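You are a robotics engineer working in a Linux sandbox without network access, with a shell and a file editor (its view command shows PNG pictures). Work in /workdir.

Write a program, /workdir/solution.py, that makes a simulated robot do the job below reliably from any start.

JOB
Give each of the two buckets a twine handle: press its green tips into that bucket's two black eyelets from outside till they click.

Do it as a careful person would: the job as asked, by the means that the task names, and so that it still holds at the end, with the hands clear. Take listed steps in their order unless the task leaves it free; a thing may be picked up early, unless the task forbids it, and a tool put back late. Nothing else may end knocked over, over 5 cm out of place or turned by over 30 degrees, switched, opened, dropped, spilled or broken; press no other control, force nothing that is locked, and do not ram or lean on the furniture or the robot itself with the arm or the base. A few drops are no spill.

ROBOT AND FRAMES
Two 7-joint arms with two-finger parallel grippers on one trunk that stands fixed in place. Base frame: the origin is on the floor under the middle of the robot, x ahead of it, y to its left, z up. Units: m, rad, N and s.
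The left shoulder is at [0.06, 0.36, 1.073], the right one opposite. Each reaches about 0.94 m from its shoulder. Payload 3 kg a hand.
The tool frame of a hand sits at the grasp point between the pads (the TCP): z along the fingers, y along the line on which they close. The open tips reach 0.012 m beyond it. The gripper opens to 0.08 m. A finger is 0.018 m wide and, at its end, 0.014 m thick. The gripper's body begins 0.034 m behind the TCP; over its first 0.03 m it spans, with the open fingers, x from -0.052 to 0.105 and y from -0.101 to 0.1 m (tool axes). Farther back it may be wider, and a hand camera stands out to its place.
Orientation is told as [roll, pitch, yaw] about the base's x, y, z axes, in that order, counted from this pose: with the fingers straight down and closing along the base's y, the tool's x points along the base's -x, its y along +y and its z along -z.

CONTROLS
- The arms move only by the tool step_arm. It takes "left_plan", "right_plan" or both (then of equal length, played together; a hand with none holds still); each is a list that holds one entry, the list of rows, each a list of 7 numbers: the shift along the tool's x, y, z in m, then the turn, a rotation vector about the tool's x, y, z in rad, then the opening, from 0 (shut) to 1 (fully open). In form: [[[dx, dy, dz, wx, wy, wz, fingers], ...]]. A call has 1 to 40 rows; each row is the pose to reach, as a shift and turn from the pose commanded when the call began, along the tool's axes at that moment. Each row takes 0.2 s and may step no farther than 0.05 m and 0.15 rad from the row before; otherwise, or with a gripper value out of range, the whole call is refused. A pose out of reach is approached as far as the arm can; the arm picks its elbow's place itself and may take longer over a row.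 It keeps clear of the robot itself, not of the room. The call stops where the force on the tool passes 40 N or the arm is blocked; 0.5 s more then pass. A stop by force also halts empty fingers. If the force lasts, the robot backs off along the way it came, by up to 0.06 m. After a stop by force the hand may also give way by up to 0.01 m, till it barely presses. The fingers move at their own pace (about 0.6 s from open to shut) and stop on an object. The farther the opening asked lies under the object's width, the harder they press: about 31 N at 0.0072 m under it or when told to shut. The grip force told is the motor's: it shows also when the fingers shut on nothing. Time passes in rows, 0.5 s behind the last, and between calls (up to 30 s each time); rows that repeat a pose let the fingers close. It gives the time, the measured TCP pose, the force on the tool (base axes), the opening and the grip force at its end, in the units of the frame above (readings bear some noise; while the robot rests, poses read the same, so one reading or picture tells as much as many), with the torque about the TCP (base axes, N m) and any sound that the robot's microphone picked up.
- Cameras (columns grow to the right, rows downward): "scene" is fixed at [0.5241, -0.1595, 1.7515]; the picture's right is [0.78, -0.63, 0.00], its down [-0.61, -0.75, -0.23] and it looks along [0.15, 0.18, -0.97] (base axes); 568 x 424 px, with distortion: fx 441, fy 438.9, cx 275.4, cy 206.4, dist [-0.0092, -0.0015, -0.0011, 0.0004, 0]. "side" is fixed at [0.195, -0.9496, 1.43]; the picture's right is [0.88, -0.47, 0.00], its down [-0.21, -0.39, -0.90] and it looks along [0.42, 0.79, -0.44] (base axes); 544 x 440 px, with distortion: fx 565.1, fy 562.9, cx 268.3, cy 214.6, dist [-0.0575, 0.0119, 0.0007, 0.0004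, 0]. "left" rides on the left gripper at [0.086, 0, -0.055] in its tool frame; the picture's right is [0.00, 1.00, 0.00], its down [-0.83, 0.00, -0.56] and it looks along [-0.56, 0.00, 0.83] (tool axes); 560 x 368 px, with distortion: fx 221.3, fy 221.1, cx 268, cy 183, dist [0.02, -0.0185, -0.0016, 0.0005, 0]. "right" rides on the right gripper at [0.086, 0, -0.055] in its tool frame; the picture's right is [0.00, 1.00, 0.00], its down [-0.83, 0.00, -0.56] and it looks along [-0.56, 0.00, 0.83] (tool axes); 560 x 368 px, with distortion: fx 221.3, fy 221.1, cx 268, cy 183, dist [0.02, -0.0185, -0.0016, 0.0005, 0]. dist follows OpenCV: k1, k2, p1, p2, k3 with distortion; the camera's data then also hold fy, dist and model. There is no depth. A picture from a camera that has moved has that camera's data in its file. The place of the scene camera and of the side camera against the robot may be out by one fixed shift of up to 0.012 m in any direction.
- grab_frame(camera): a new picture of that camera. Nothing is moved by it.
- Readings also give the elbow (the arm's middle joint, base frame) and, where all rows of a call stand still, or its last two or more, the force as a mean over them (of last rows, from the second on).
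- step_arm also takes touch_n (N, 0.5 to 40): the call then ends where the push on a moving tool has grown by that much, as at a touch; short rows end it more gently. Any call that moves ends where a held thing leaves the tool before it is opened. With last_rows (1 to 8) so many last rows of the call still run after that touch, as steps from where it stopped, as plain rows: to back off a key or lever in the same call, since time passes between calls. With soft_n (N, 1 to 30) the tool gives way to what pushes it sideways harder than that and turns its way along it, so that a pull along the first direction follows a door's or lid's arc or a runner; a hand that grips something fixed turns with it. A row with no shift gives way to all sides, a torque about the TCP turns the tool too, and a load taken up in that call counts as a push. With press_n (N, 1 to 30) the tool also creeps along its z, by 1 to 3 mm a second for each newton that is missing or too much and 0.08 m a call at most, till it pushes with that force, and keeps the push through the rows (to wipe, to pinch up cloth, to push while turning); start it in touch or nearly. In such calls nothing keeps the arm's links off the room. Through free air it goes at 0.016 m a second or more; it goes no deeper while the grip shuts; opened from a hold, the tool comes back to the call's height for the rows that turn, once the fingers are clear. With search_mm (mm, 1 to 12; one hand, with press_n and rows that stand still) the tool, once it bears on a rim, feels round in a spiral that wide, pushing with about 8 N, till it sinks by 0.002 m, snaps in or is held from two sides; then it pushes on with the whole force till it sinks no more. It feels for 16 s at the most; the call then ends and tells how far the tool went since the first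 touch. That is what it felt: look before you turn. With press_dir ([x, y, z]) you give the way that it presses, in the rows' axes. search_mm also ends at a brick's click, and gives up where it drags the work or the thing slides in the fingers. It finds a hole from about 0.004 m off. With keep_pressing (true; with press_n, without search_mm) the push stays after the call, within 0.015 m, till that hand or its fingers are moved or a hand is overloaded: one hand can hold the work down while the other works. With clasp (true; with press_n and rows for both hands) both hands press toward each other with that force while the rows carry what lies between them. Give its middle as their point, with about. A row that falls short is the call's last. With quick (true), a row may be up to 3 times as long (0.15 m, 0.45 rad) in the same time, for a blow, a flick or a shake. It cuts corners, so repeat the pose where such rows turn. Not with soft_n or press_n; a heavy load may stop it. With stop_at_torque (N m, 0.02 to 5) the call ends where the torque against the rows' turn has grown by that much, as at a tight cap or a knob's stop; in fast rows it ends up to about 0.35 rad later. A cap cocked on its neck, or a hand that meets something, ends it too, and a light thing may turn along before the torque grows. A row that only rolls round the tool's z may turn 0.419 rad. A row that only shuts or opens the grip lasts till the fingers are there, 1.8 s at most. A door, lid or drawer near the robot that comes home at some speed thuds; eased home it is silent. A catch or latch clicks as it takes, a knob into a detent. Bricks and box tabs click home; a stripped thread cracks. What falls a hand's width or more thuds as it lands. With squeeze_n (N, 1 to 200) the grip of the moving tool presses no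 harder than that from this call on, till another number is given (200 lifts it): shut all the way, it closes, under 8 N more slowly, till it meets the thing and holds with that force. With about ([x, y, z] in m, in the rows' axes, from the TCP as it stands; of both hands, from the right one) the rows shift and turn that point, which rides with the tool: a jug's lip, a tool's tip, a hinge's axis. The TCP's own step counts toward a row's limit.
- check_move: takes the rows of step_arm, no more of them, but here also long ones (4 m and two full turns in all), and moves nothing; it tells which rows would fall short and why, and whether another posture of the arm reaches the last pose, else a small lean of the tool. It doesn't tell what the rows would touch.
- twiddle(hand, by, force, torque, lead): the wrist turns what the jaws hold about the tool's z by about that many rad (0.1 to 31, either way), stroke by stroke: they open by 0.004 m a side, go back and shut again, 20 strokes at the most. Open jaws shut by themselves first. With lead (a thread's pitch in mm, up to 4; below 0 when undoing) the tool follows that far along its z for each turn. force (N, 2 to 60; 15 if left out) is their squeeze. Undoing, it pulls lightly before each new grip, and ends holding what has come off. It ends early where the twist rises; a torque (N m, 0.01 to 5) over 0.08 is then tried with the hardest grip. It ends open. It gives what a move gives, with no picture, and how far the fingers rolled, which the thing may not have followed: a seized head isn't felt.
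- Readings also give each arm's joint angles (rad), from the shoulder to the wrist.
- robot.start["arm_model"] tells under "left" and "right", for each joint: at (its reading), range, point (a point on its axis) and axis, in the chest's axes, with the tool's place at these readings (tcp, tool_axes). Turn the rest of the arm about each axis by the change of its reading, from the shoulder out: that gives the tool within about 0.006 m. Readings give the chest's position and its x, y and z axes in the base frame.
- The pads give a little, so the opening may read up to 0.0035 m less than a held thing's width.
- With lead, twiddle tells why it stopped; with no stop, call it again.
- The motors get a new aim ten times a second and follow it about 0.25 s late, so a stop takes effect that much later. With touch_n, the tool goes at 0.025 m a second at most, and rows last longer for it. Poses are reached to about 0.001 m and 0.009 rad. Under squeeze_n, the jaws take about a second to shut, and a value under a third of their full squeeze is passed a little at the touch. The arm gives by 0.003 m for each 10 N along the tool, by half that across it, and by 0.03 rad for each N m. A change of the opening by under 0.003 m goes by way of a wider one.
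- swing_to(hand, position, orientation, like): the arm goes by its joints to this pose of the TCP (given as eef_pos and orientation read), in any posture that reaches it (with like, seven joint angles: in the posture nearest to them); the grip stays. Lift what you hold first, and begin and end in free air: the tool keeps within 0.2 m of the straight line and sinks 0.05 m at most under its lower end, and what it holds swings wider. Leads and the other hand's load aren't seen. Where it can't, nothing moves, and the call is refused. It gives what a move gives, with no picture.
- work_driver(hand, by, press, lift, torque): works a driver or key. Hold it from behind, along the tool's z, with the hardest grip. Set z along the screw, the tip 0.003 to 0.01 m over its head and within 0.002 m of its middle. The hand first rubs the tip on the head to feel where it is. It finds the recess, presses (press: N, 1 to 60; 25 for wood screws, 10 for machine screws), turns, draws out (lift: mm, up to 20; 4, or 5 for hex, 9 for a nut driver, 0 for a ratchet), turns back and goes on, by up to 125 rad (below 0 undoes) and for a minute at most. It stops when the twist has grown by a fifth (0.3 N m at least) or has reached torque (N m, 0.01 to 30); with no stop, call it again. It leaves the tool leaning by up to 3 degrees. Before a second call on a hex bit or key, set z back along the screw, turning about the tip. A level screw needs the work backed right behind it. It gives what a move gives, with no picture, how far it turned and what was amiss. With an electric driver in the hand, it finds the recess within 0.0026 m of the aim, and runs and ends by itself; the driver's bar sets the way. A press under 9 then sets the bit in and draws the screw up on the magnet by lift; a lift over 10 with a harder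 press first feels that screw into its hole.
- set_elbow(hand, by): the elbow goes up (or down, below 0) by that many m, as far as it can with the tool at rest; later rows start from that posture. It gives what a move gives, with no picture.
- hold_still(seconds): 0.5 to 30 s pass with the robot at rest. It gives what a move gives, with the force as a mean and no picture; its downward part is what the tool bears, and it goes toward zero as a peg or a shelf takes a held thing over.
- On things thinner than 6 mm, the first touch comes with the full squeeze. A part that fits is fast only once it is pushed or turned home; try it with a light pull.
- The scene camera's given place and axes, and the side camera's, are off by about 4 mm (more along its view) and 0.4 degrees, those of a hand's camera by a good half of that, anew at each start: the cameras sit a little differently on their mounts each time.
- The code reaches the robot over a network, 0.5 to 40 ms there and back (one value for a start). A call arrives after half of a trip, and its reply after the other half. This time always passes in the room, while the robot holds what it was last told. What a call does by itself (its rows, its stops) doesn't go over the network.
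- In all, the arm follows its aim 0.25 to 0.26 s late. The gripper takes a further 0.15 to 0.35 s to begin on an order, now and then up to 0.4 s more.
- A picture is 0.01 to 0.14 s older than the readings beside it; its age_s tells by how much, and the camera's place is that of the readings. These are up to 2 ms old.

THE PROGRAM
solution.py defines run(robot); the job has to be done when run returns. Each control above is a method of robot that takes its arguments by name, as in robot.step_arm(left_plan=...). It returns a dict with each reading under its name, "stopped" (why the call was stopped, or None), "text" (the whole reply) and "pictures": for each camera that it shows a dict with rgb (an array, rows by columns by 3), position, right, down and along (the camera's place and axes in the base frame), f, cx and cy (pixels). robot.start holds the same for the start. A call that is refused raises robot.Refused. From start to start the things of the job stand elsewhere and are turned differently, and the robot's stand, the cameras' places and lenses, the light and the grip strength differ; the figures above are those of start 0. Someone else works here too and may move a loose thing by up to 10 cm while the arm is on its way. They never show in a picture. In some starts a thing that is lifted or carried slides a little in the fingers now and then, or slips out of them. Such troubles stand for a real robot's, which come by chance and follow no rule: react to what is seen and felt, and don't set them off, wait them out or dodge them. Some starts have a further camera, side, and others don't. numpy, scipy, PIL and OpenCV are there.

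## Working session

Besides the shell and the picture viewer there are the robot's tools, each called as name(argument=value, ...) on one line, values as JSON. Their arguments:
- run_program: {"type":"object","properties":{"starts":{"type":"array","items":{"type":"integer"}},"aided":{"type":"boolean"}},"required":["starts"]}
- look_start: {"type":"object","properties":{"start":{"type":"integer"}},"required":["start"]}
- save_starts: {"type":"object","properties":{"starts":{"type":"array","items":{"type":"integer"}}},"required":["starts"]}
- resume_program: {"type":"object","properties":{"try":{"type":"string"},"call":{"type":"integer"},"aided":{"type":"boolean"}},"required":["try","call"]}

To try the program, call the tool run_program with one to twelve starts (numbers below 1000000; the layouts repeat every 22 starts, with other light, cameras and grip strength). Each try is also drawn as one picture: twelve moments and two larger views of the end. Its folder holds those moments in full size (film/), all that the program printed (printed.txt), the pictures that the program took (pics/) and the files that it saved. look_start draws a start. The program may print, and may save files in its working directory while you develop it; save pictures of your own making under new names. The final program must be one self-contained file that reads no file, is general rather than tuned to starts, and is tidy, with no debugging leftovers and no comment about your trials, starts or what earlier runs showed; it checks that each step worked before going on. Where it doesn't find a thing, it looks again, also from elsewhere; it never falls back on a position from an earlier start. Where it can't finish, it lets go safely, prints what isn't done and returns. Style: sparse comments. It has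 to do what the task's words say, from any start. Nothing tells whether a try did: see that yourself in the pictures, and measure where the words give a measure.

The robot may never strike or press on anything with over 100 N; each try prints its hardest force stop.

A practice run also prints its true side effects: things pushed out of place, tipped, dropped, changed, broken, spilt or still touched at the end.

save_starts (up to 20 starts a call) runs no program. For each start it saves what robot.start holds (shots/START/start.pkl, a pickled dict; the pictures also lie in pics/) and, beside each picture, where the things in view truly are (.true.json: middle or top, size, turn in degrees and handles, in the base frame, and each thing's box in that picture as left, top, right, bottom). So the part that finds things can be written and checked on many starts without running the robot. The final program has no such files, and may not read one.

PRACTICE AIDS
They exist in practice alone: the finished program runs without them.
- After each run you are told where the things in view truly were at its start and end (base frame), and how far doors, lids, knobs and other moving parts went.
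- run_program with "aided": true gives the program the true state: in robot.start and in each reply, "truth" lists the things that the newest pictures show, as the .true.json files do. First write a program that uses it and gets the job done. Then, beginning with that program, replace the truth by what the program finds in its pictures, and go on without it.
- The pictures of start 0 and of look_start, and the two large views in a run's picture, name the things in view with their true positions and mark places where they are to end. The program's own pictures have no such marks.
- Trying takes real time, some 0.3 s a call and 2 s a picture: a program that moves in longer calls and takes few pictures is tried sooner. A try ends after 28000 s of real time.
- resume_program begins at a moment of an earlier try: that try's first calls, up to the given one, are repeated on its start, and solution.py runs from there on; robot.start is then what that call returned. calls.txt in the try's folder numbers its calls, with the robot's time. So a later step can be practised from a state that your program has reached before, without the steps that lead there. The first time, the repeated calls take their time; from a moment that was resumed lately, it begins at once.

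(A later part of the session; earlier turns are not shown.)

```bash
cd /workdir && cat dev/p4_job.py
```

```text
# ---------------------------------------------------------------- the job

ATTEMPTS = 8
PRESS_LIMIT = 10
NUDGES = [(0, 0), (0, 0), (0, 0.0018), (0, -0.0018)]


@contextmanager
def reporting():
    try:
        yield
    except Trouble as trouble:
        print(f"Trouble: {trouble}.")


def pair_up(known, centres, limit):
    """Pairs of a known thing and the index of the sighting that belongs to it."""
    if not known or not centres:
        return []
    distances = length(np.array([thing.centre for thing in known])[:, None] - np.array(centres))
    pairs = zip(*linear_sum_assignment(np.sqrt(np.minimum(distances, limit))))
    return [(known[row], column) for row, column in pairs if distances[row, column] < limit]


def survey_pose(x, y, yaw=0.0):
    return make_pose([x, y, 1.02], yaw, yaw, 15 * DEG)


class Job:
    """Each bucket and each twine is named after the hand on whose side it stands."""

    def __init__(self, robot):
        self.arms = Arms(robot)
        self.table = None
        self.buckets = {}
        self.tips = {hand: [] for hand in HANDS}
        self.held = {hand: None for hand in HANDS}

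    def loose_tips(self):
        return [tip for hand in HANDS for tip in self.tips[hand] if tip not in self.held.values()]

    def planner(self, side):
        return Planner(self.table, self.buckets[side], self.buckets[OTHER[side]], self.loose_tips())

    # Looking

    def first_look(self):
        arms, start = self.arms, self.arms.robot.start
        pictures = start["pictures"]
        first = {hand: View(pictures[hand], start[f"{hand}_grip_width"]) for hand in HANDS}
        rims = find_rims(list(first.values()))[:2] or find_rims([View(pictures["scene"])])[:2]
        middle = np.mean(rims, 0)[1] if rims else 0.0
        self.go_surveying(middle)
        for hand in HANDS:
            arms.shift[hand] = np.zeros(3)
            arms.shift[hand] = camera_shift([first[hand], arms.look(hand)])
        views = []
        for more in self.viewpoints(middle):
            views += more
            rims = sorted(find_rims(views)[:2], key=lambda centre: -centre[1])
            angles = [eyelet_angle(views, centre) for centre in rims]
            if len(rims) < 2 or None in angles:
                continue
            self.buckets = {hand: Bucket(*found) for hand, found in zip(HANDS, zip(rims, angles))}
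            self.table = Table(views, list(self.buckets.values()))
            tips = self.sight_tips(views)
            if len(tips) >= 4:
                return self.share_out(tips)
        raise Trouble("the two buckets and four tips were not all found")

    def go_surveying(self, middle):
        for hand in sorted(HANDS, key=lambda hand: SIDE[hand] * (self.arms.pose(hand)[1] - middle)):
            self.arms.travel(hand, survey_pose(0.63, middle + 0.22 * SIDE[hand]), FULL_OPENING)

    def viewpoints(self, middle):
        """Yields pictures of the table, from a new place each time."""
        arms = self.arms
        self.go_surveying(middle)
        yield [arms.look(hand) for hand in HANDS]
        for (x, aside, yaw), hand in itertools.product([(0.7, 0.3, -1.5), (0.55, 0.08, 0), (0.74, 0.12, -2.8)], HANDS):
            arms.park(OTHER[hand])
            arms.travel(hand, survey_pose(x, middle + aside * SIDE[hand], yaw * SIDE[hand]), FULL_OPENING)
            yield [arms.look(hand)]

    def share_out(self, tips):
        """The two tips of one twine lie side by side."""
        pairs = sorted(itertools.combinations(tips, 2), key=lambda pair: length(pair[0].centre - pair[1].centre))
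        twines = [pairs[0], next(pair for pair in pairs if not set(pair) & set(pairs[0]))]
        twines.sort(key=lambda pair: -pair[0].centre[1] - pair[1].centre[1])
        self.tips = {hand: list(pair) for hand, pair in zip(HANDS, twines)}

    def sight_tips(self, views):
        buckets = self.buckets.values()
        aloft = [point for bucket in buckets for point in bucket.seated_tips()]
        aloft += [self.arms.pose(hand)[:3] for hand in HANDS if isinstance(self.held[hand], Tip)]
        spots = [(view, spot) for view in views for spot in green_spots(view, buckets, self.table, aloft)]
        tips = []
        for view, spot in sorted(spots, key=lambda found: length(found[0].origin - found[1])):
            if all(length(spot - tip.centre) > 0.012 for tip in tips) and (tip := fit_tip(view, spot)):
                tips.append(tip)
        return tips

    def observe(self, views, limit=0.13):
        """Updates the buckets and loose tips that the views show, and returns them."""
        rims = find_rims(views)
        buckets = pair_up(list(self.buckets.values()), rims, limit)
        for bucket, index in buckets:
            if steepest_sight(views, rims[index]) < 0.58 and length(rims[index] - bucket.centre) < 0.015:
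                continue
            bucket.centre, angle = rims[index], eyelet_angle(views, rims[index])
            if angle is not None:
                bucket.angle += wrap(angle - bucket.angle, np.pi)
        sighted = self.sight_tips(views)
        tips = pair_up(self.loose_tips(), [tip.centre for tip in sighted], limit)
        for tip, index in tips:
            tip.update(sighted[index])
        return [thing for thing, _ in buckets + tips]

    def survey(self, side):
        """Looks from as many places as it takes to see a bucket and its loose tips; returns views and tips."""
        bucket = self.buckets[side]
        middle = np.mean([each.centre[1] for each in self.buckets.values()])
        views = []
        for more in self.viewpoints(middle):
            views += more
            found = self.observe(views, 0.5)
            if bucket in found and all(tip in found and tip.sure for tip in self.tips[side]):
                break
        if bucket not in found:
            raise Trouble(f"the {side} bucket was not found")
        return views, [tip for tip in self.tips[side] if tip in found]

    def check_seated(self, side):
        """A tip that has come out of its eyelet is to be fitted again."""
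        bucket, (views, _) = self.buckets[side], self.survey(side)
        strays = [tip for tip in self.sight_tips(views)
                  if all(length(tip.centre - known.centre) > 0.02 for known in self.loose_tips())]
        for eyelet, point in zip(list(bucket.filled), bucket.seated_tips()):
            shown = [shows_tip(view, point) for view in views if view.sees(point[None], [bucket])[0]]
            if strays and shown and not any(shown):
                bucket.filled.remove(eyelet)
                self.tips[side].append(strays.pop())

    # Handling a bucket

    def make_way(self, hand, pose):
        """Draws the other hand back with its tip until this one can come down at pose."""
        arms, other = self.arms, OTHER[hand]
        for _ in range(4):
            if self.held[other] is None or arms.can_reach(hand, raised(pose, HOVER_Z), pose):
                return
            arms.go(other, moved(arms.pose(other), -0.018 * heading(arms.pose(other)[3])), step=0.01)
        raise Trouble("the hands are in each other's way")

    def grip_bucket(self, side, stroke):
        arms, bucket, hand = self.arms, self.buckets[side], stroke.grip.hand
        pose = rim_pose(bucket.place, stroke.grip)
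        for _ in range(3):
            self.make_way(hand, pose)
            arms.travel(hand, raised(pose, HOVER_Z), RIM_OPENING)
            if bucket not in self.observe([arms.look(hand)]):
                raise Trouble(f"the {side} bucket is not where it was")
            if not self.planner(side).without(*self.tips[side]).can_make(stroke, bucket.place, 0.006):
                raise Trouble(f"the way of the {side} bucket is no longer free")
            pose = rim_pose(bucket.place, stroke.grip)
            if length((pose - arms.pose(hand))[:2]) < 0.015:
                break
        else:
            raise Trouble(f"the {side} bucket keeps moving")
        arms.go(hand, moved(pose, 0.035 * -rotation_of(pose)[:, 2]))
        arms.go(hand, pose, touch_n=4)
        arms.settle(hand, pose)
        self.held[hand], bucket.handled_from = bucket, bucket.home
        arms.set_opening(hand, 0)
        if arms.width(hand) > 0.004:
            raise Trouble(f"the {hand} hand has caught more than the bucket's wall")

    def feel_bucket(self, bucket, grip):
        """Updates a held bucket's place from the hand that holds it."""
        pose = self.arms.pose(grip.hand)
        outward = pose[3] - grip.side * np.pi / 2
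        bucket.centre = at_height(pose, TABLE_Z) - RIM_GRIP_R * heading(outward)
        bucket.angle += wrap(outward - grip.bearing - bucket.angle)

    def make_stroke(self, side, stroke):
        """Takes the bucket by the rim and brings it to the stroke's end; the hand keeps its hold."""
        arms, bucket, hand = self.arms, self.buckets[side], stroke.grip.hand
        self.grip_bucket(side, stroke)
        change, path = stroke.end - bucket.place, rim_pose(places_between(bucket.place, stroke.end), stroke.grip)
        try:
            if length(change[:2]) > 0.004 or abs(change[2]) > 5 * DEG:
                bucket.angle += change[2] / 2
                arms.go(hand, *(moved(pose, -0.0005 * UP) for pose in path))
        finally:
            self.feel_bucket(bucket, stroke.grip)

    def let_go(self, hand):
        arms = self.arms
        arms.set_opening(hand, RIM_OPENING)
        self.held[hand] = None
        pose = arms.pose(hand)
        arms.go(hand, moved(pose, 0.03 * -rotation_of(pose)[:, 2]), raised(pose, max(HOVER_Z, pose[2] + 0.05)))

    def move_bucket(self, side, strokes):
        for stroke in strokes:
            self.arms.park(OTHER[stroke.grip.hand])
            self.make_stroke(side, stroke)
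            self.let_go(stroke.grip.hand)

    def put_back(self, side):
        """While the other bucket is still to be done, it is left some more room."""
        self.survey(side)
        planner, spare = self.planner(side), 0.025 if self.tips[OTHER[side]] else 0
        strokes = planner.route_home(spare) or planner.without(*self.tips[side]).route_home(spare)
        if strokes is None:
            raise Trouble(f"there is no way to put the {side} bucket back")
        self.move_bucket(side, strokes)
        self.check_seated(side)
        if not self.buckets[side].at_home:
            raise Trouble(f"the {side} bucket is not back in its place")

    # Handling a tip

    def grasp_pose(self, hand, tip, slants):
        slant = self.planner(hand).slant_now(hand, tip, slants)
        if slant is None:
            raise Trouble("the tip can't be taken as it lies now")
        return tip_pose(tip, slant), tip_opening(slant)

    def take_tip(self, hand, tip, slants):
        """Grips the tip at one of these slants; returns the angle between them once the fingers are shut."""
        arms = self.arms
        arms.park(OTHER[hand])
        pose, opening = self.grasp_pose(hand, tip, slants)
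        for _ in range(4):
            arms.travel(hand, raised(pose, HOVER_Z), opening)
            if tip not in self.observe([arms.look(hand)]):
                raise Trouble("the tip is not where it was")
            pose, opening = self.grasp_pose(hand, tip, slants)
            if length((pose - arms.pose(hand))[:2]) < 0.015:
                break
        else:
            raise Trouble("the tip keeps moving")
        arms.travel(hand, raised(pose, HOVER_Z), opening)
        arms.settle(hand, raised(pose, HOVER_Z), 0.002)
        arms.go(hand, moved(pose, 0.03 * UP), touch_n=5)
        slant, close = wrap(pose[3] - tip.angle), fit_tip(arms.look(hand), tip.centre)
        if close is None or length(close.centre - tip.centre) > 0.008:
            raise Trouble("the tip is not under the hand")
        tip.update(close)
        if abs(wrap(tip.angle + slant - pose[3])) > 20 * DEG or (slants is PIN_AHEAD and not tip.sure):
            raise Trouble("the tip points another way")
        pose = tip_pose(tip, slant)
        arms.settle(hand, moved(pose, 0.012 * UP))
        arms.follow(hand, [pose], touch_n=3)
        arms.settle(hand, pose)
        self.held[hand] = tip
        arms.set_opening(hand, 0)
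        if not 0.009 < arms.width(hand) < 0.0135:
            raise Trouble("the fingers missed the tip")
        return slant - wrap(slant, np.pi)

    def carry_tip(self, hand, goal):
        """Lifts the tip and takes it the short way round its bucket."""
        arms, centre = self.arms, self.buckets[hand].centre
        start, goal = arms.pose(hand), unwound(hand, goal)
        offsets = np.array([start[:3], goal[:3]]) - centre
        first, last = azimuth(offsets)
        path = np.linspace(start, goal, 12)
        radii = np.maximum(np.linspace(*length(offsets[:, :2]), 12), STANDOFF_R)
        path[:, :3] = centre + radii[:, None] * heading(np.linspace(first, first + wrap(last - first), 12))
        past_neighbour = self.planner(hand).neighbour_gap(path[:, :3]).min() > 0.03
        path[:, 2] = EYELET_Z + TIP_AXIS_BELOW if past_neighbour else HOVER_Z
        arms.go(hand, raised(start, max(start[2], TIP_GRIP_Z + 0.02)), raised(start, path[0, 2]), *path, step=0.02)

    def put_down(self, hand, slant=0.0):
        """Lays the held tip where it can be taken again."""
        arms, tip = self.arms, self.held[hand]
        self.observe([arms.look(each) for each in HANDS])
        arms.park(OTHER[hand])
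        spot = self.planner(hand).resting_place(hand, slant)
        if spot is None:
            raise Trouble("there is no room to lay the tip down")
        pose = tip_pose(spot, slant)
        self.carry_tip(hand, pose)
        arms.go(hand, raised(pose, arms.pose(hand)[2]))
        arms.go(hand, moved(pose, 0.02 * UP), touch_n=5)
        arms.follow(hand, [pose], touch_n=2)
        tip.centre, tip.angle, tip.evidence = spot.centre, spot.angle, 0.0
        self.let_go(hand)

    def shift_tip(self, hand, tips):
        """Takes a tip that lies awkwardly, whichever way round the hand fits, and lays it down better."""
        for tip in tips:
            strokes = self.planner(hand).route_clear(hand, tip)
            if strokes is not None:
                self.move_bucket(hand, strokes)
                self.put_down(hand, self.take_tip(hand, tip, EITHER_WAY))
                return
        self.put_back(hand)

    def aim(self, hand, plan, nudge):
        """The pose at which the held tip's pin touches the eyelet's hole, and the way into it."""
        arms, bucket = self.arms, self.buckets[hand]
        self.feel_bucket(bucket, plan.holding.grip)
        arms.go(hand, moved(eyelet_pose(bucket.place, plan.eyelet, STANDOFF_R), -0.001 * UP), step=0.01)
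        view = arms.look(hand)
        held, hole = held_tip(view), find_hole(view, bucket.centre, bucket.angle + plan.eyelet * np.pi)
        if held is None or hole is None:
            raise Trouble("the held tip or the eyelet is not where it should be")
        (nose, lean), outward = held, azimuth(hole - bucket.centre)
        pose = make_pose(hole + nudge[0] * heading(outward + np.pi / 2) + nudge[1] * UP, outward + np.pi, outward, lean)
        return moved(pose, -rotation_of(pose) @ nose), -heading(outward)

    def press_in(self, hand, touching, inward):
        """Presses the held tip in, step by step; returns whether it has clicked home."""
        arms = self.arms
        arms.go(hand, moved(touching, -0.004 * inward), step=0.005)
        arms.settle(hand, moved(touching, -0.004 * inward), 0.0006)
        clicks, rest = arms.clicks, arms.force(hand)
        arms.go(hand, moved(touching, 0.003 * inward), step=0.002)
        for _ in range(9):
            if arms.clicks > clicks or (rest - arms.force(hand)) @ inward > PRESS_LIMIT:
                break
            arms.go(hand, moved(arms.pose(hand), 0.002 * inward), step=0.001)
        if arms.clicks > clicks:
            arms.go(hand, moved(arms.pose(hand), -0.003 * inward), step=0.001)
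            return True
        # A tip that withstands a pull has clicked unheard.
        stopped = arms.follow(hand, [moved(touching, -0.012 * inward)], step=0.002, touch_n=PRESS_LIMIT + 8)
        return bool(stopped) and arms.width(hand) > 0.009 and (arms.pose(hand) - touching)[:3] @ inward > 0.003

    def seat_tip(self, hand, plan):
        arms, bucket = self.arms, self.buckets[hand]
        self.move_bucket(hand, plan.turning)
        self.take_tip(hand, plan.tip, PIN_AHEAD)
        end = plan.holding.end
        beyond = max((bucket.centre - at_height(end, TABLE_Z)) @ heading(end[2] + plan.eyelet * np.pi), 0)
        self.carry_tip(hand, eyelet_pose(end, plan.eyelet, STANDOFF_R + beyond))
        if not self.holds_tip_aloft(hand):
            raise Trouble("the tip has slipped out of the fingers")
        self.make_stroke(hand, plan.holding)
        if not any(self.press_in(hand, *self.aim(hand, plan, nudge)) for nudge in NUDGES):
            raise Trouble("the tip didn't click")
        self.feel_bucket(bucket, plan.holding.grip)
        self.let_go(hand)
        if not shows_tip(arms.look(hand), eyelet_point(bucket.place, plan.eyelet, EYELET_R + BLOCK_LENGTH / 2)):
            raise Trouble("the tip didn't stay in the eyelet")
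        bucket.filled.append(plan.eyelet)
        self.tips[hand].remove(plan.tip)
        self.let_go(OTHER[hand])

    # The whole job

    def holds_tip_aloft(self, hand):
        return (isinstance(self.held[hand], Tip) and self.arms.width(hand) > 0.009
                and self.arms.pose(hand)[2] > TIP_GRIP_Z + 0.012)

    def free_hands(self):
        """Lets go of the bucket, and lays down a tip that is still held."""
        for hand in sorted(HANDS, key=lambda hand: isinstance(self.held[hand], Tip)):
            if isinstance(self.held[hand], Tip):
                self.held[hand].centre, self.held[hand].evidence = at_height(self.arms.pose(hand), TIP_Z), 0.0
            for _ in range(3):
                if self.holds_tip_aloft(hand):
                    with reporting():
                        self.put_down(hand)
            if self.held[hand] is not None:
                with reporting():
                    self.let_go(hand)

    def persist(self, step, *arguments):
        """Tries a step until it works or has failed too often; returns whether it worked."""
        for _ in range(ATTEMPTS):
            with reporting():
                step(*arguments)
                return True
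            self.free_hands()
        return False

    def fit_handle(self, side):
        while self.tips[side]:
            _, tips = self.survey(side)
            if not tips:
                raise Trouble(f"no loose tip of the {side} twine is to be seen")
            plan = self.planner(side).best_plan(side, [tip for tip in tips if tip.sure])
            if plan is None:
                self.shift_tip(side, tips)
                raise Trouble(f"no tip of the {side} twine could be fitted from where it lay")
            self.seat_tip(side, plan)

    def work(self):
        if not self.persist(self.first_look):
            print("Not done: the buckets and tips were not found, so no handle is fitted.")
            return
        for side in 2 * HANDS:
            if self.tips[side] or not self.buckets[side].at_home:
                self.persist(self.fit_handle, side)
                self.persist(self.put_back, side)
        for hand in HANDS:
            self.persist(self.arms.park, hand)
        for side, bucket in self.buckets.items():
            if len(bucket.filled) < 2:
                print(f"Not done: {2 - len(bucket.filled)} of the {side} bucket's eyelets got no tip.")
            if not bucket.at_home:
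                print(f"Not done: the {side} bucket is not back in its place.")


def run(robot):
    Job(robot).work()
```

```bash
cd /workdir && cat dev/dbg.py && echo ------ && cat dev/t11.py && echo ------ && cat dev/expo.py && echo ----- && cat dev/tail.py && cat dev/build.sh && cat dev/mont.py && ls shots | tr '\n' ' '
```

```text
import sys,pickle;sys.path.insert(0,'dev')
exec(''.join(open(f'dev/{n}.py').read() for n in('p1_vision','p2_plan','p3_arms','p4_job')))
np.set_printoptions(suppress=True,precision=4,linewidth=200)
def load(r): return pickle.load(open(f'runs/{r}/log.pkl','rb'))
def view_of(e,shift=None): return View(e['pic'],e['read'][e['cam']+'_grip_width'],e['shift'] if shift is None else shift)
def tr(e,name): return [t for t in e['truth'] if name in t['name']]
------
exec(open('dev/dbg.py').read())
import json,time
def truth(s):
    t={}
    for c in('scene','side','left','right'):
        try:
            for th in json.load(open(f'shots/{s}/pics/000_{c}.true.json'))['things']: t[(th['name'],tuple(th['centre']))]=th
        except FileNotFoundError: pass
    return list(t.values())
SH=[];Q=[];E=[];A=[]
for s in [*range(22),*range(100,140)]:
    d=pickle.load(open(f'shots/{s}/start.pkl','rb'));vs=[];out=[];odd=False
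    for h in HANDS:
        sh=camera_shift([View(d['pictures'][h],d[h+'_grip_width'])]);q=1;SH.append(sh);Q.append(q)
        out.append(f"{np.round(sh*1000,1)} {q:.2f}"); odd|=q<0.6 or np.abs(sh).max()>0.006
        vs.append(View(d['pictures'][h],d[h+'_grip_width'],sh))
    B=[t for t in truth(s) if 'bucket' in t['name']]
    rims=find_rims(vs); odd|=len(rims)!=2
    for c in rims:
        b=min(B,key=lambda b:length(b['centre'][:2]-c[:2]));a=eyelet_angle(vs,c)
        e=(c[:2]-b['centre'][:2])*1000; da=None if a is None else round(wrap(a/DEG-b['yaw']+135,180),1); E.append(length(e)); odd|=length(e)>5 or da is None or abs(da)>5
        out.append(f"{np.round(e,1)} {da}")
    if odd: print(s,' | '.join(out))
print(np.mean(SH,0)*1000,np.std(SH,0)*1000,np.percentile(Q,[0,5,50]),np.percentile(E,[50,90,100]))
------
"""exposure, colour cast, blur and grain of the hand cameras at the saved starts"""
import glob,pickle,numpy as np,cv2
rows=[]
for f in glob.glob('shots/*/start.pkl'):
    s=int(f.split('/')[1]);d=pickle.load(open(f,'rb'))
    for h in('left','right'):
        im=np.asarray(d['pictures'][h]['rgb']).astype(np.float32);g=im.mean(2)
        hand=im[345:,200:360].mean((0,1))
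        hi=g-cv2.GaussianBlur(g,(0,0),1)
        rows.append((s,h,(im.min(2)>250).mean(),np.percentile(g,90),np.log(hand[0]/hand[2]),np.log(hand[1]/np.sqrt(hand[0]*hand[2])),np.median(np.abs(hi)),np.percentile(np.abs(hi),99.5)/np.percentile(g,90)))
for k,name in enumerate(['saturated','p90','red/blue','green','grain','sharp'],2):
    r=sorted(rows,key=lambda r:r[k]);f=lambda r:f"{r[0]}{r[1][0]}:{r[k]:.3g}"
    print(name,'low',*map(f,r[:5]),'| med %.3g |'%r[len(r)//2][k],'high',*map(f,r[-7:]))
-----


# ---- dev logging
import pickle, sys, time, traceback
LOG = []; CTX = []; TRACE = []
def _note(*a):
    TRACE.append(" ".join(str(x) for x in a))
_print = print
def print(*a):
    _note("PRINT", *a)
    if str(a[0]).startswith(("Trouble", "Not", "Done")): _print(*a)
def _wrap(cls, name):
    f = getattr(cls, name)
    def g(self, *a, **k):
        CTX.append(name); _note(">" * len(CTX), name, *[x for x in a if isinstance(x, (str, int))])
        try: return f(self, *a, **k)
        finally: CTX.pop()
    setattr(cls, name, g)
for n, f in list(vars(Job).items()):
    if callable(f) and not n.startswith("__") and n not in ("loose_tips", "planner", "viewpoints", "sight_tips", "observe", "grasp_pose", "work", "feel_bucket", "go_surveying", "persist", "holds_tip_aloft", "make_way", "fit_handle"): _wrap(Job, n)
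class _Proxy:
    def __init__(s, r): s.r = r; s.start = r.start; s.Refused = r.Refused; s.n = 0; s.last = r.start
    def __getattr__(s, name):
        f = getattr(s.r, name)
        def g(**k):
            o = f(**k); s.n += 1
            if name == "grab_frame":
                c = k["camera"]
                LOG.append(dict(name=f"{s.n} " + "/".join(CTX[-2:]), cam=c, pic=o["pictures"][c], truth=o.get("truth"), call=s.n, shift=JOB[0].arms.shift.get(c),
                    buckets={h: (b.place, list(b.filled)) for h, b in JOB[0].buckets.items()}, tips={h: [(t.centre, t.angle, t.evidence) for t in T] for h, T in JOB[0].tips.items()},
                    read={a: b for a, b in s.last.items() if a not in ("pictures", "text", "truth")}))
                _note(f"  [{s.n}] pic", len(LOG) - 1, c)
            elif name == "check_move": _note(f"  [{s.n}] check", o["text"][:160])
            elif "time" in o:
                s.last = o
                extra = [l for l in o["text"].split("\n") if l and not l.startswith(("left", "right", "chest", "time"))]
                for h in HANDS:
                    if h + "_plan" in k:
                        _note(f"  [{s.n}] t{o['time']}", h, len(k[h + "_plan"][0]), "rows", o[h + "_eef_pos"], np.round(np.array(o[h + "_orientation"]) / DEG).astype(int), "F", o[h + "_force"], "w", o[h + "_grip_width"], {a: b for a, b in k.items() if "plan" not in a} or "", o["stopped"] or "", extra or "")
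            return o
        return g
JOB = []
_init = Job.__init__
def _i(self, robot): JOB.append(self); _init(self, robot)
Job.__init__ = _i
_bp = Planner.best_plan
def _b(self, hand, tips):
    p = _bp(self, hand, tips); f = lambda s: f"{s.grip.hand}@{s.grip.bearing/DEG:.0f}/{s.grip.side}->({s.end[0]:.3f},{s.end[1]:.3f},{s.end[2]/DEG:.0f})"
    _note("PLAN from", np.round(self.bucket.place * [1, 1, 1 / DEG], 3), p and (round(p.cost, 1), np.round(p.tip.centre, 3), p.eyelet, [f(s) for s in p.turning], f(p.holding)))
    return p
Planner.best_plan = _b
_ob = Job.observe
def _o(self, *a, **k):
    r = _ob(self, *a, **k)
    _note("    obs", *[("B" + str(np.round(t.place * [1, 1, 1 / DEG], 4)) if isinstance(t, Bucket) else f"T({t.centre[0]:.4f},{t.centre[1]:.4f},{t.angle/DEG:.0f},e{t.evidence:.2f})") for t in r])
    return r
Job.observe = _o
_ht = held_tip
def held_tip(view):
    r = _ht(view)
    if r: _note("PRINT held", round(r[0][2] * 1000, 1), round(r[1] / DEG, 1))
    return r
_fh = find_hole
def find_hole(view, centre, angle):
    r = _fh(view, centre, angle)
    if r is not None: _note("PRINT hole", round((r[2] - EYELET_Z) * 1000, 1), round(wrap(azimuth(r - centre) - angle) * 84.5, 1))
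    return r
_run = run
def run(robot):
    np.set_printoptions(suppress=True)
    try: _run(_Proxy(robot))
    except Exception:
        _note(traceback.format_exc()); _print(traceback.format_exc()[-600:])
    finally:
        pickle.dump(LOG, open("log.pkl", "wb")); open("trace.txt", "w").write("\n".join(TRACE))
#!/bin/sh
cd /workdir
cat dev/p1_vision.py dev/p2_plan.py dev/p3_arms.py dev/p4_job.py > dev/whole.py
if [ "$1" = final ]; then cp dev/whole.py solution.py; else cat dev/whole.py dev/tail.py > solution.py; fi
python3 -c "import ast;ast.parse(open('solution.py').read())" && python3 -c "import solution" && echo built
import sys,pickle,cv2,numpy as np
def mont(ims,cols,fn):
    h=max(i.shape[0] for i in ims); w=max(i.shape[1] for i in ims)
    ims=[cv2.copyMakeBorder(i,0,h-i.shape[0],0,w-i.shape[1],0) for i in ims]
    while len(ims)%cols: ims.append(ims[0]*0)
    cv2.imwrite(fn,np.vstack([np.hstack(ims[r:r+cols]) for r in range(0,len(ims),cols)]))
if __name__=='__main__':
    L=pickle.load(open(sys.argv[1]+'/log.pkl','rb'))
    ims=[]
    idx=eval(sys.argv[3]) if len(sys.argv)>3 else range(len(L))
    k=float(sys.argv[4]) if len(sys.argv)>4 else 1
    for i in idx:
        e=L[i]
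        im=cv2.resize(e['pic']['rgb'][:,:,::-1],None,fx=k,fy=k,interpolation=cv2.INTER_CUBIC); cv2.putText(im,f"{i} {e.get('name') or ''}",(5,20),0,0.6,(0,255,255),2); ims.append(im)
    mont(ims,int(sys.argv[2]),'v/m.png')
0 1 10 100 1000 1001 1002 1003 1004 1005 1006 1007 1008 1009 101 1010 1011 1012 1013 1014 1015 1016 1017 1018 1019 102 1020 1021 1022 1023 1024 1025 1026 1027 1028 1029 103 1030 1031 1032 1033 1034 1035 1036 1037 1038 1039 104 1040 1041 1042 1043 1044 1045 1046 1047 1048 1049 105 1050 1051 1052 1053 1054 1055 1056 1057 1058 106 107 108 109 11 110 111 112 113 114 115 116 117 118 119 12 120 121 122 123 124 125 126 127 128 129 13 130 131 132 133 134 135 136 137 138 139 14 15 16 17 18 19 2 20 21 212 3 4 5 6 7 8 9 
```

```bash
cd /workdir && python3 dev/mont.py runs/021_start212 2 "[6,45,7,46]" 1.0
```

```text
(no output)
```

View /workdir/v/m.png

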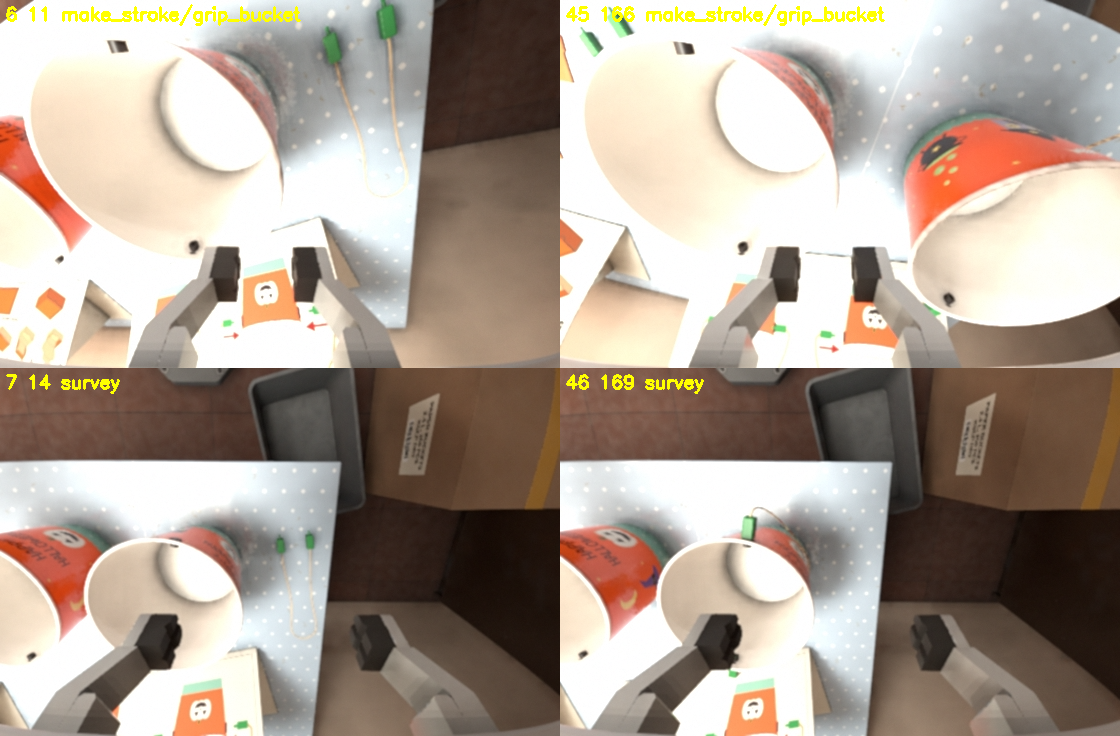

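```bash
cd /workdir && ls runs | tr '\n' ' ' && du -sh runs && python3 dev/expo.py && cat dev/t9.py && echo ---- && cat dev/t10.py && echo ---- && cat dev/t13.py && cat dev/sum.py
```

```text
003_start4 004_start4 005_start4 006_start4 007_start4 008_start0 008_start1 008_start4 009_start4 010_start4 011_start4 012_start2 012_start3 012_start4 012_start5 012_start6 012_start7 013_start10 013_start11 013_start12 013_start13 013_start14 013_start8 013_start9 016_start11 016_start13 016_start15 016_start16 016_start17 016_start18 016_start19 016_start20 016_start21 016_start8 017_start0 017_start16 017_start5 017_start9 018_start200 018_start201 018_start202 018_start203 018_start204 018_start205 018_start206 018_start207 019_start16 019_start9 020_start12 020_start16 020_start3 020_start9 021_start208 021_start209 021_start210 021_start211 021_start212 021_start213 021_start214 021_start215 3.0G	runs
saturated low 3l:0 3r:0 1039r:0 134r:0 1040r:0 | med 0 | high 122r:0.105 1015r:0.106 129r:0.117 14r:0.12 138r:0.122 212l:0.135 107r:0.233
p90 low 101l:124 117l:137 136l:137 1053l:147 1037l:149 | med 205 | high 1015r:254 122r:254 138r:254 14r:254 129r:254 212l:254 107r:255
red/blue low 1007r:-0.0859 1008r:0.0312 107r:0.0412 17r:0.0433 1000r:0.0533 | med 0.203 | high 1011l:0.38 6r:0.392 138l:0.413 1056r:0.417 11l:0.419 122l:0.54 1053l:0.652
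green low 1053l:-0.0546 1019r:-0.0435 122l:-0.0414 9l:-0.04 132r:-0.038 | med -0.00325 | high 1035l:0.0295 1007r:0.0295 133r:0.0296 1028r:0.0308 127r:0.0312 1055r:0.0328 1017r:0.0346
grain low 1043l:0.489 110l:0.491 11l:0.492 101l:0.493 1011l:0.494 | med 0.587 | high 1014r:0.685 131r:0.686 1025r:0.692 1057r:0.694 106r:0.711 132r:0.735 1012r:0.74
sharp low 133r:0.0543 1043l:0.0551 100r:0.0556 129r:0.0571 135r:0.0582 | med 0.102 | high 12l:0.161 1012l:0.161 124l:0.161 1025r:0.162 16r:0.171 1057r:0.183 106r:0.187
# fit_tip on every logged picture with a true loose tip in view
exec(open('dev/dbg.py').read())
import glob,time
from mont import mont
bad=[];n=0;errs=[];wrong=0;unsure=0;vals=[]
for r in sorted(x for p in sys.argv[1:] for x in glob.glob(f'runs/{p}*')):
    L=load(r[5:]); seen=set()
    for i,e in enumerate(L):
        if not e['truth'] or i<2: continue
        key=(e['cam'],tuple(np.round(e['pic']['position'],2)),len([t for t in tr(e,'handle tip') if t['centre'][2]<.75]))
        if key in seen: continue
        seen.add(key)
        v=view_of(e); bs=[Bucket(np.array(t['centre']),0) for t in tr(e,'eyelet bucket')]
        if not e['shift'].any(): continue
        spots=None
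        for t in tr(e,'handle tip'):
            c=np.array(t['centre'])
            if c[2]>0.748 or length(c-v.origin)>0.42: continue
            pts=c+0.02*heading(np.arange(8)*np.pi/4)
            if not v.sees(pts,bs).all(): continue
            class T: inside=staticmethod(lambda p:1); card_gap=staticmethod(lambda p:1)
            if spots is None: spots=green_spots(v,bs,T,[])
            near=min(spots,key=lambda s:length(s-c),default=None)
            found=near is not None and length(near-c)<0.012
            f=fit_tip(v,near if found else c+[.002,.001,0]); n+=1
            why=None
            if f is None: why='nofit'
            else:
                da=wrap(f.angle-(t['yaw']+180)*DEG); c=c-0.004*heading(f.angle); errs.append([*(f.centre-c)[:2]*1000,wrap(da,np.pi)/DEG,length(c-v.origin),f.evidence])
                if abs(da)>2.6 and '012_start3' not in r: why=f'flip{f.evidence:.2f}'
                elif not f.sure: unsure+=1
                if length(f.centre-c)>0.004: why='off'
            if not found: why=(why or '')+' nospot'
            if why:
                p=v.project(c).round().astype(int); k=int(221*0.03/length(c-v.origin))+8
                im=cv2.getRectSubPix(e['pic']['rgb'][:,:,::-1].copy(),(2*k,2*k),tuple(map(float,p))); im=cv2.resize(im,(150,150),interpolation=cv2.INTER_CUBIC)
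                cv2.putText(im,f"{r[5:].replace('start','')}:{i}",(2,12),0,.4,(0,255,255));cv2.putText(im,why,(2,145),0,.4,(0,255,255)); bad.append(im)
errs=np.array(errs); print(n,'tips; bad',len(bad),'unsure',unsure)
for lo,hi in((0,.15),(.15,.28),(.28,.5)):
    m=(errs[:,3]>lo)&(errs[:,3]<hi); print(m.sum(),np.percentile(np.abs(errs[m,:3]),[50,90,99],axis=0).round(1).tolist(),np.percentile(errs[m,4],[1,10,50]).round(2))
if bad: mont(bad[:48],8,'v/m.png')
----
# false tips, rims and eyelets on every logged picture
exec(open('dev/dbg.py').read())
import glob,time
from mont import mont
bad=[];n=0;R=[]
for r in sorted(x for p in sys.argv[1:] for x in glob.glob(f'runs/{p}*')):
    L=load(r[5:]); seen=set()
    vs=[view_of(e) for e in L[2:4]]; table=Table(vs,[Bucket(c,0) for c in find_rims(vs)[:2]])
    for i,e in enumerate(L):
        if not e['truth'] or i<2 or not e['shift'].any(): continue
        key=(e['cam'],tuple(np.round(e['pic']['position'],2)),len([t for t in tr(e,'handle tip') if t['centre'][2]<.75]))
        if key in seen: continue
        seen.add(key)
        v=view_of(e); bs=[Bucket(at_height(p,TABLE_Z),p[2],f) for p,f in e['buckets'].values()] or [Bucket(np.array(t['centre']),0) for t in tr(e,'eyelet bucket')]
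        T=[np.array(t['centre']) for t in tr(e,'handle tip') if t['centre'][2]<0.75]
        for s in green_spots(v,bs,table,[p for b in bs for p in b.seated_tips()]+[np.array(e['read'][OTHER[e['cam']]+'_eef_pos'])]):
            if all(length(s-c)>0.012 for c in T):
                f=fit_tip(v,s); n+=1
                if f is None: continue
                p=v.project(s).round().astype(int); k=int(221*0.03/length(s-v.origin))+8
                im=cv2.getRectSubPix(e['pic']['rgb'][:,:,::-1].copy(),(2*k,2*k),tuple(map(float,p))); im=cv2.resize(im,(150,150),interpolation=cv2.INTER_CUBIC)
                cv2.putText(im,f"{r[5:].replace('start','')}:{i}",(2,12),0,.4,(0,255,255));cv2.putText(im,e['name'][-18:],(2,145),0,.4,(0,255,255)); bad.append(im)
print('false spots',n,'false tips',len(bad))
if bad: mont(bad[:48],8,'v/m.png')
----
"""random poses of a dropped second tip: is there a plan, or a rescue followed by a plan?"""
import sys,pickle,time,collections;sys.path.insert(0,'dev')
exec(open('dev/p1_vision.py').read()+open('dev/p2_plan.py').read())
from t1 import truth
rng=np.random.default_rng(int(sys.argv[1]));C=collections.Counter()
for s in range(0,22,2):
    d=pickle.load(open(f'shots/{s}/start.pkl','rb'))
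    vs=[View(d['pictures'][h],d[h+'_grip_width']) for h in HANDS]
    bs=sorted([Bucket(c,eyelet_angle(vs,c) or 0) for c in find_rims(vs)[:2]],key=lambda b:-b.centre[1]);tb=Table(vs,bs)
    T=sorted([t for t in truth(s) if t['name']=='handle tip'],key=lambda t:-t['centre'][1])
    tips=[Tip(np.array(t['centre']),(t['yaw']+180)*DEG) for t in T]
    if s in(1,2,3,8,16,17): tips[0].angle=-150*DEG;tips[1].angle=-150*DEG
    for h,b,o,mine in(('left',bs[0],bs[1],tips[:2]),('right',bs[1],bs[0],tips[2:])):
        b.handled_from=b.place
        for k in range(2):
            p=Planner(tb,b,o,tips).best_plan(h,mine)
            mine.remove(p.tip);tips=[t for t in tips if t is not p.tip];b.centre=at_height(p.holding.end,TABLE_Z);b.angle=p.holding.end[2]
            n=0
            while k and n<4:
                t=Tip(at_height(b.centre+rng.uniform(.085,.22)*heading(SIDE[h]*np.pi/2+rng.uniform(-2,2)),TIP_Z),rng.uniform(-np.pi,np.pi))
                P=Planner(tb,b,o,tips+[t])
                if P.twine_needed(h,t,b.place)>.36 or tb.inside(t.centre)<.01 or tb.card_gap(t.centre)<.01 or P.neighbour_gap(t.centre)<0: continue
                n+=1;t0=time.time();q=P.plan(h,t)
                if q: C['plan']+=1;continue
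                r=P.route_clear(h,t)
                if r is None: C['stuck']+=1;print('stuck',s,h,np.round(t.centre[:2],3),round(t.angle/DEG),np.round(b.place,2),len(P.tip_holds(h,t,EITHER_WAY)));continue
                bb=replace(b,centre=at_height(r[-1].end,TABLE_Z),angle=r[-1].end[2]) if r else b
                sl=Planner(tb,bb,o,tips+[t]).slant_now(h,t,EITHER_WAY);sl-=wrap(sl,np.pi/2)
                spot=Planner(tb,bb,o,tips).resting_place(h,sl)
                q=spot and Planner(tb,bb,o,tips+[spot]).plan(h,spot)
                C[f'rescue{abs(wrap(sl))/DEG:.0f}'+('+move' if r else '')+('' if q else ' NOPLAN')]+=1
                if not q or rng.random()<.0: print(s,h,round(sl/DEG),spot and (np.round(spot.centre-bb.centre,3)[:2],round(spot.angle/DEG),round(float(Planner(tb,bb,o,tips).twine_needed(h,spot,bb.place)),3)),q and round(q.cost,1),f'{time.time()-t0:.1f}s')
            b.filled.append(p.eyelet)
        r=Planner(tb,b,o,tips).route_home(0.025 if h=='left' else 0)
        if r: b.centre=at_height(r[-1].end,TABLE_Z);b.angle=r[-1].end[2]
print(C)
import sys,glob,re
for d in sorted(glob.glob(f'runs/{sys.argv[1]}_start*'),key=lambda d:int(d.split('start')[1])):
    L=open(d+'/trace.txt').read().split('\n')
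    out=[];pk=0;press=0
    for i,l in enumerate(L):
        if l.startswith('PRINT') and l.split()[1].startswith(('Trouble','Not')): out.append(f'{i}:{l[6:120]}')
        if 'Traceback' in l: out.append(f'{i}:TRACEBACK')
        if 'press_in' in l: press+=1
    F=[(max(abs(float(x)) for x in m.group(1).split(',')),i) for i,l in enumerate(L) if (m:=re.search(r' F \[([^\]]*)\]',l))]
    held=[tuple(map(float,l.split()[2:4])) for l in L if l.startswith('PRINT held')]
    print(d[5:],'presses',press,'maxF',max(F),'checks',sum('check' in l for l in L),'short',sum('fall short' in l for l in L),'held',held,*out,sep=' ')
```

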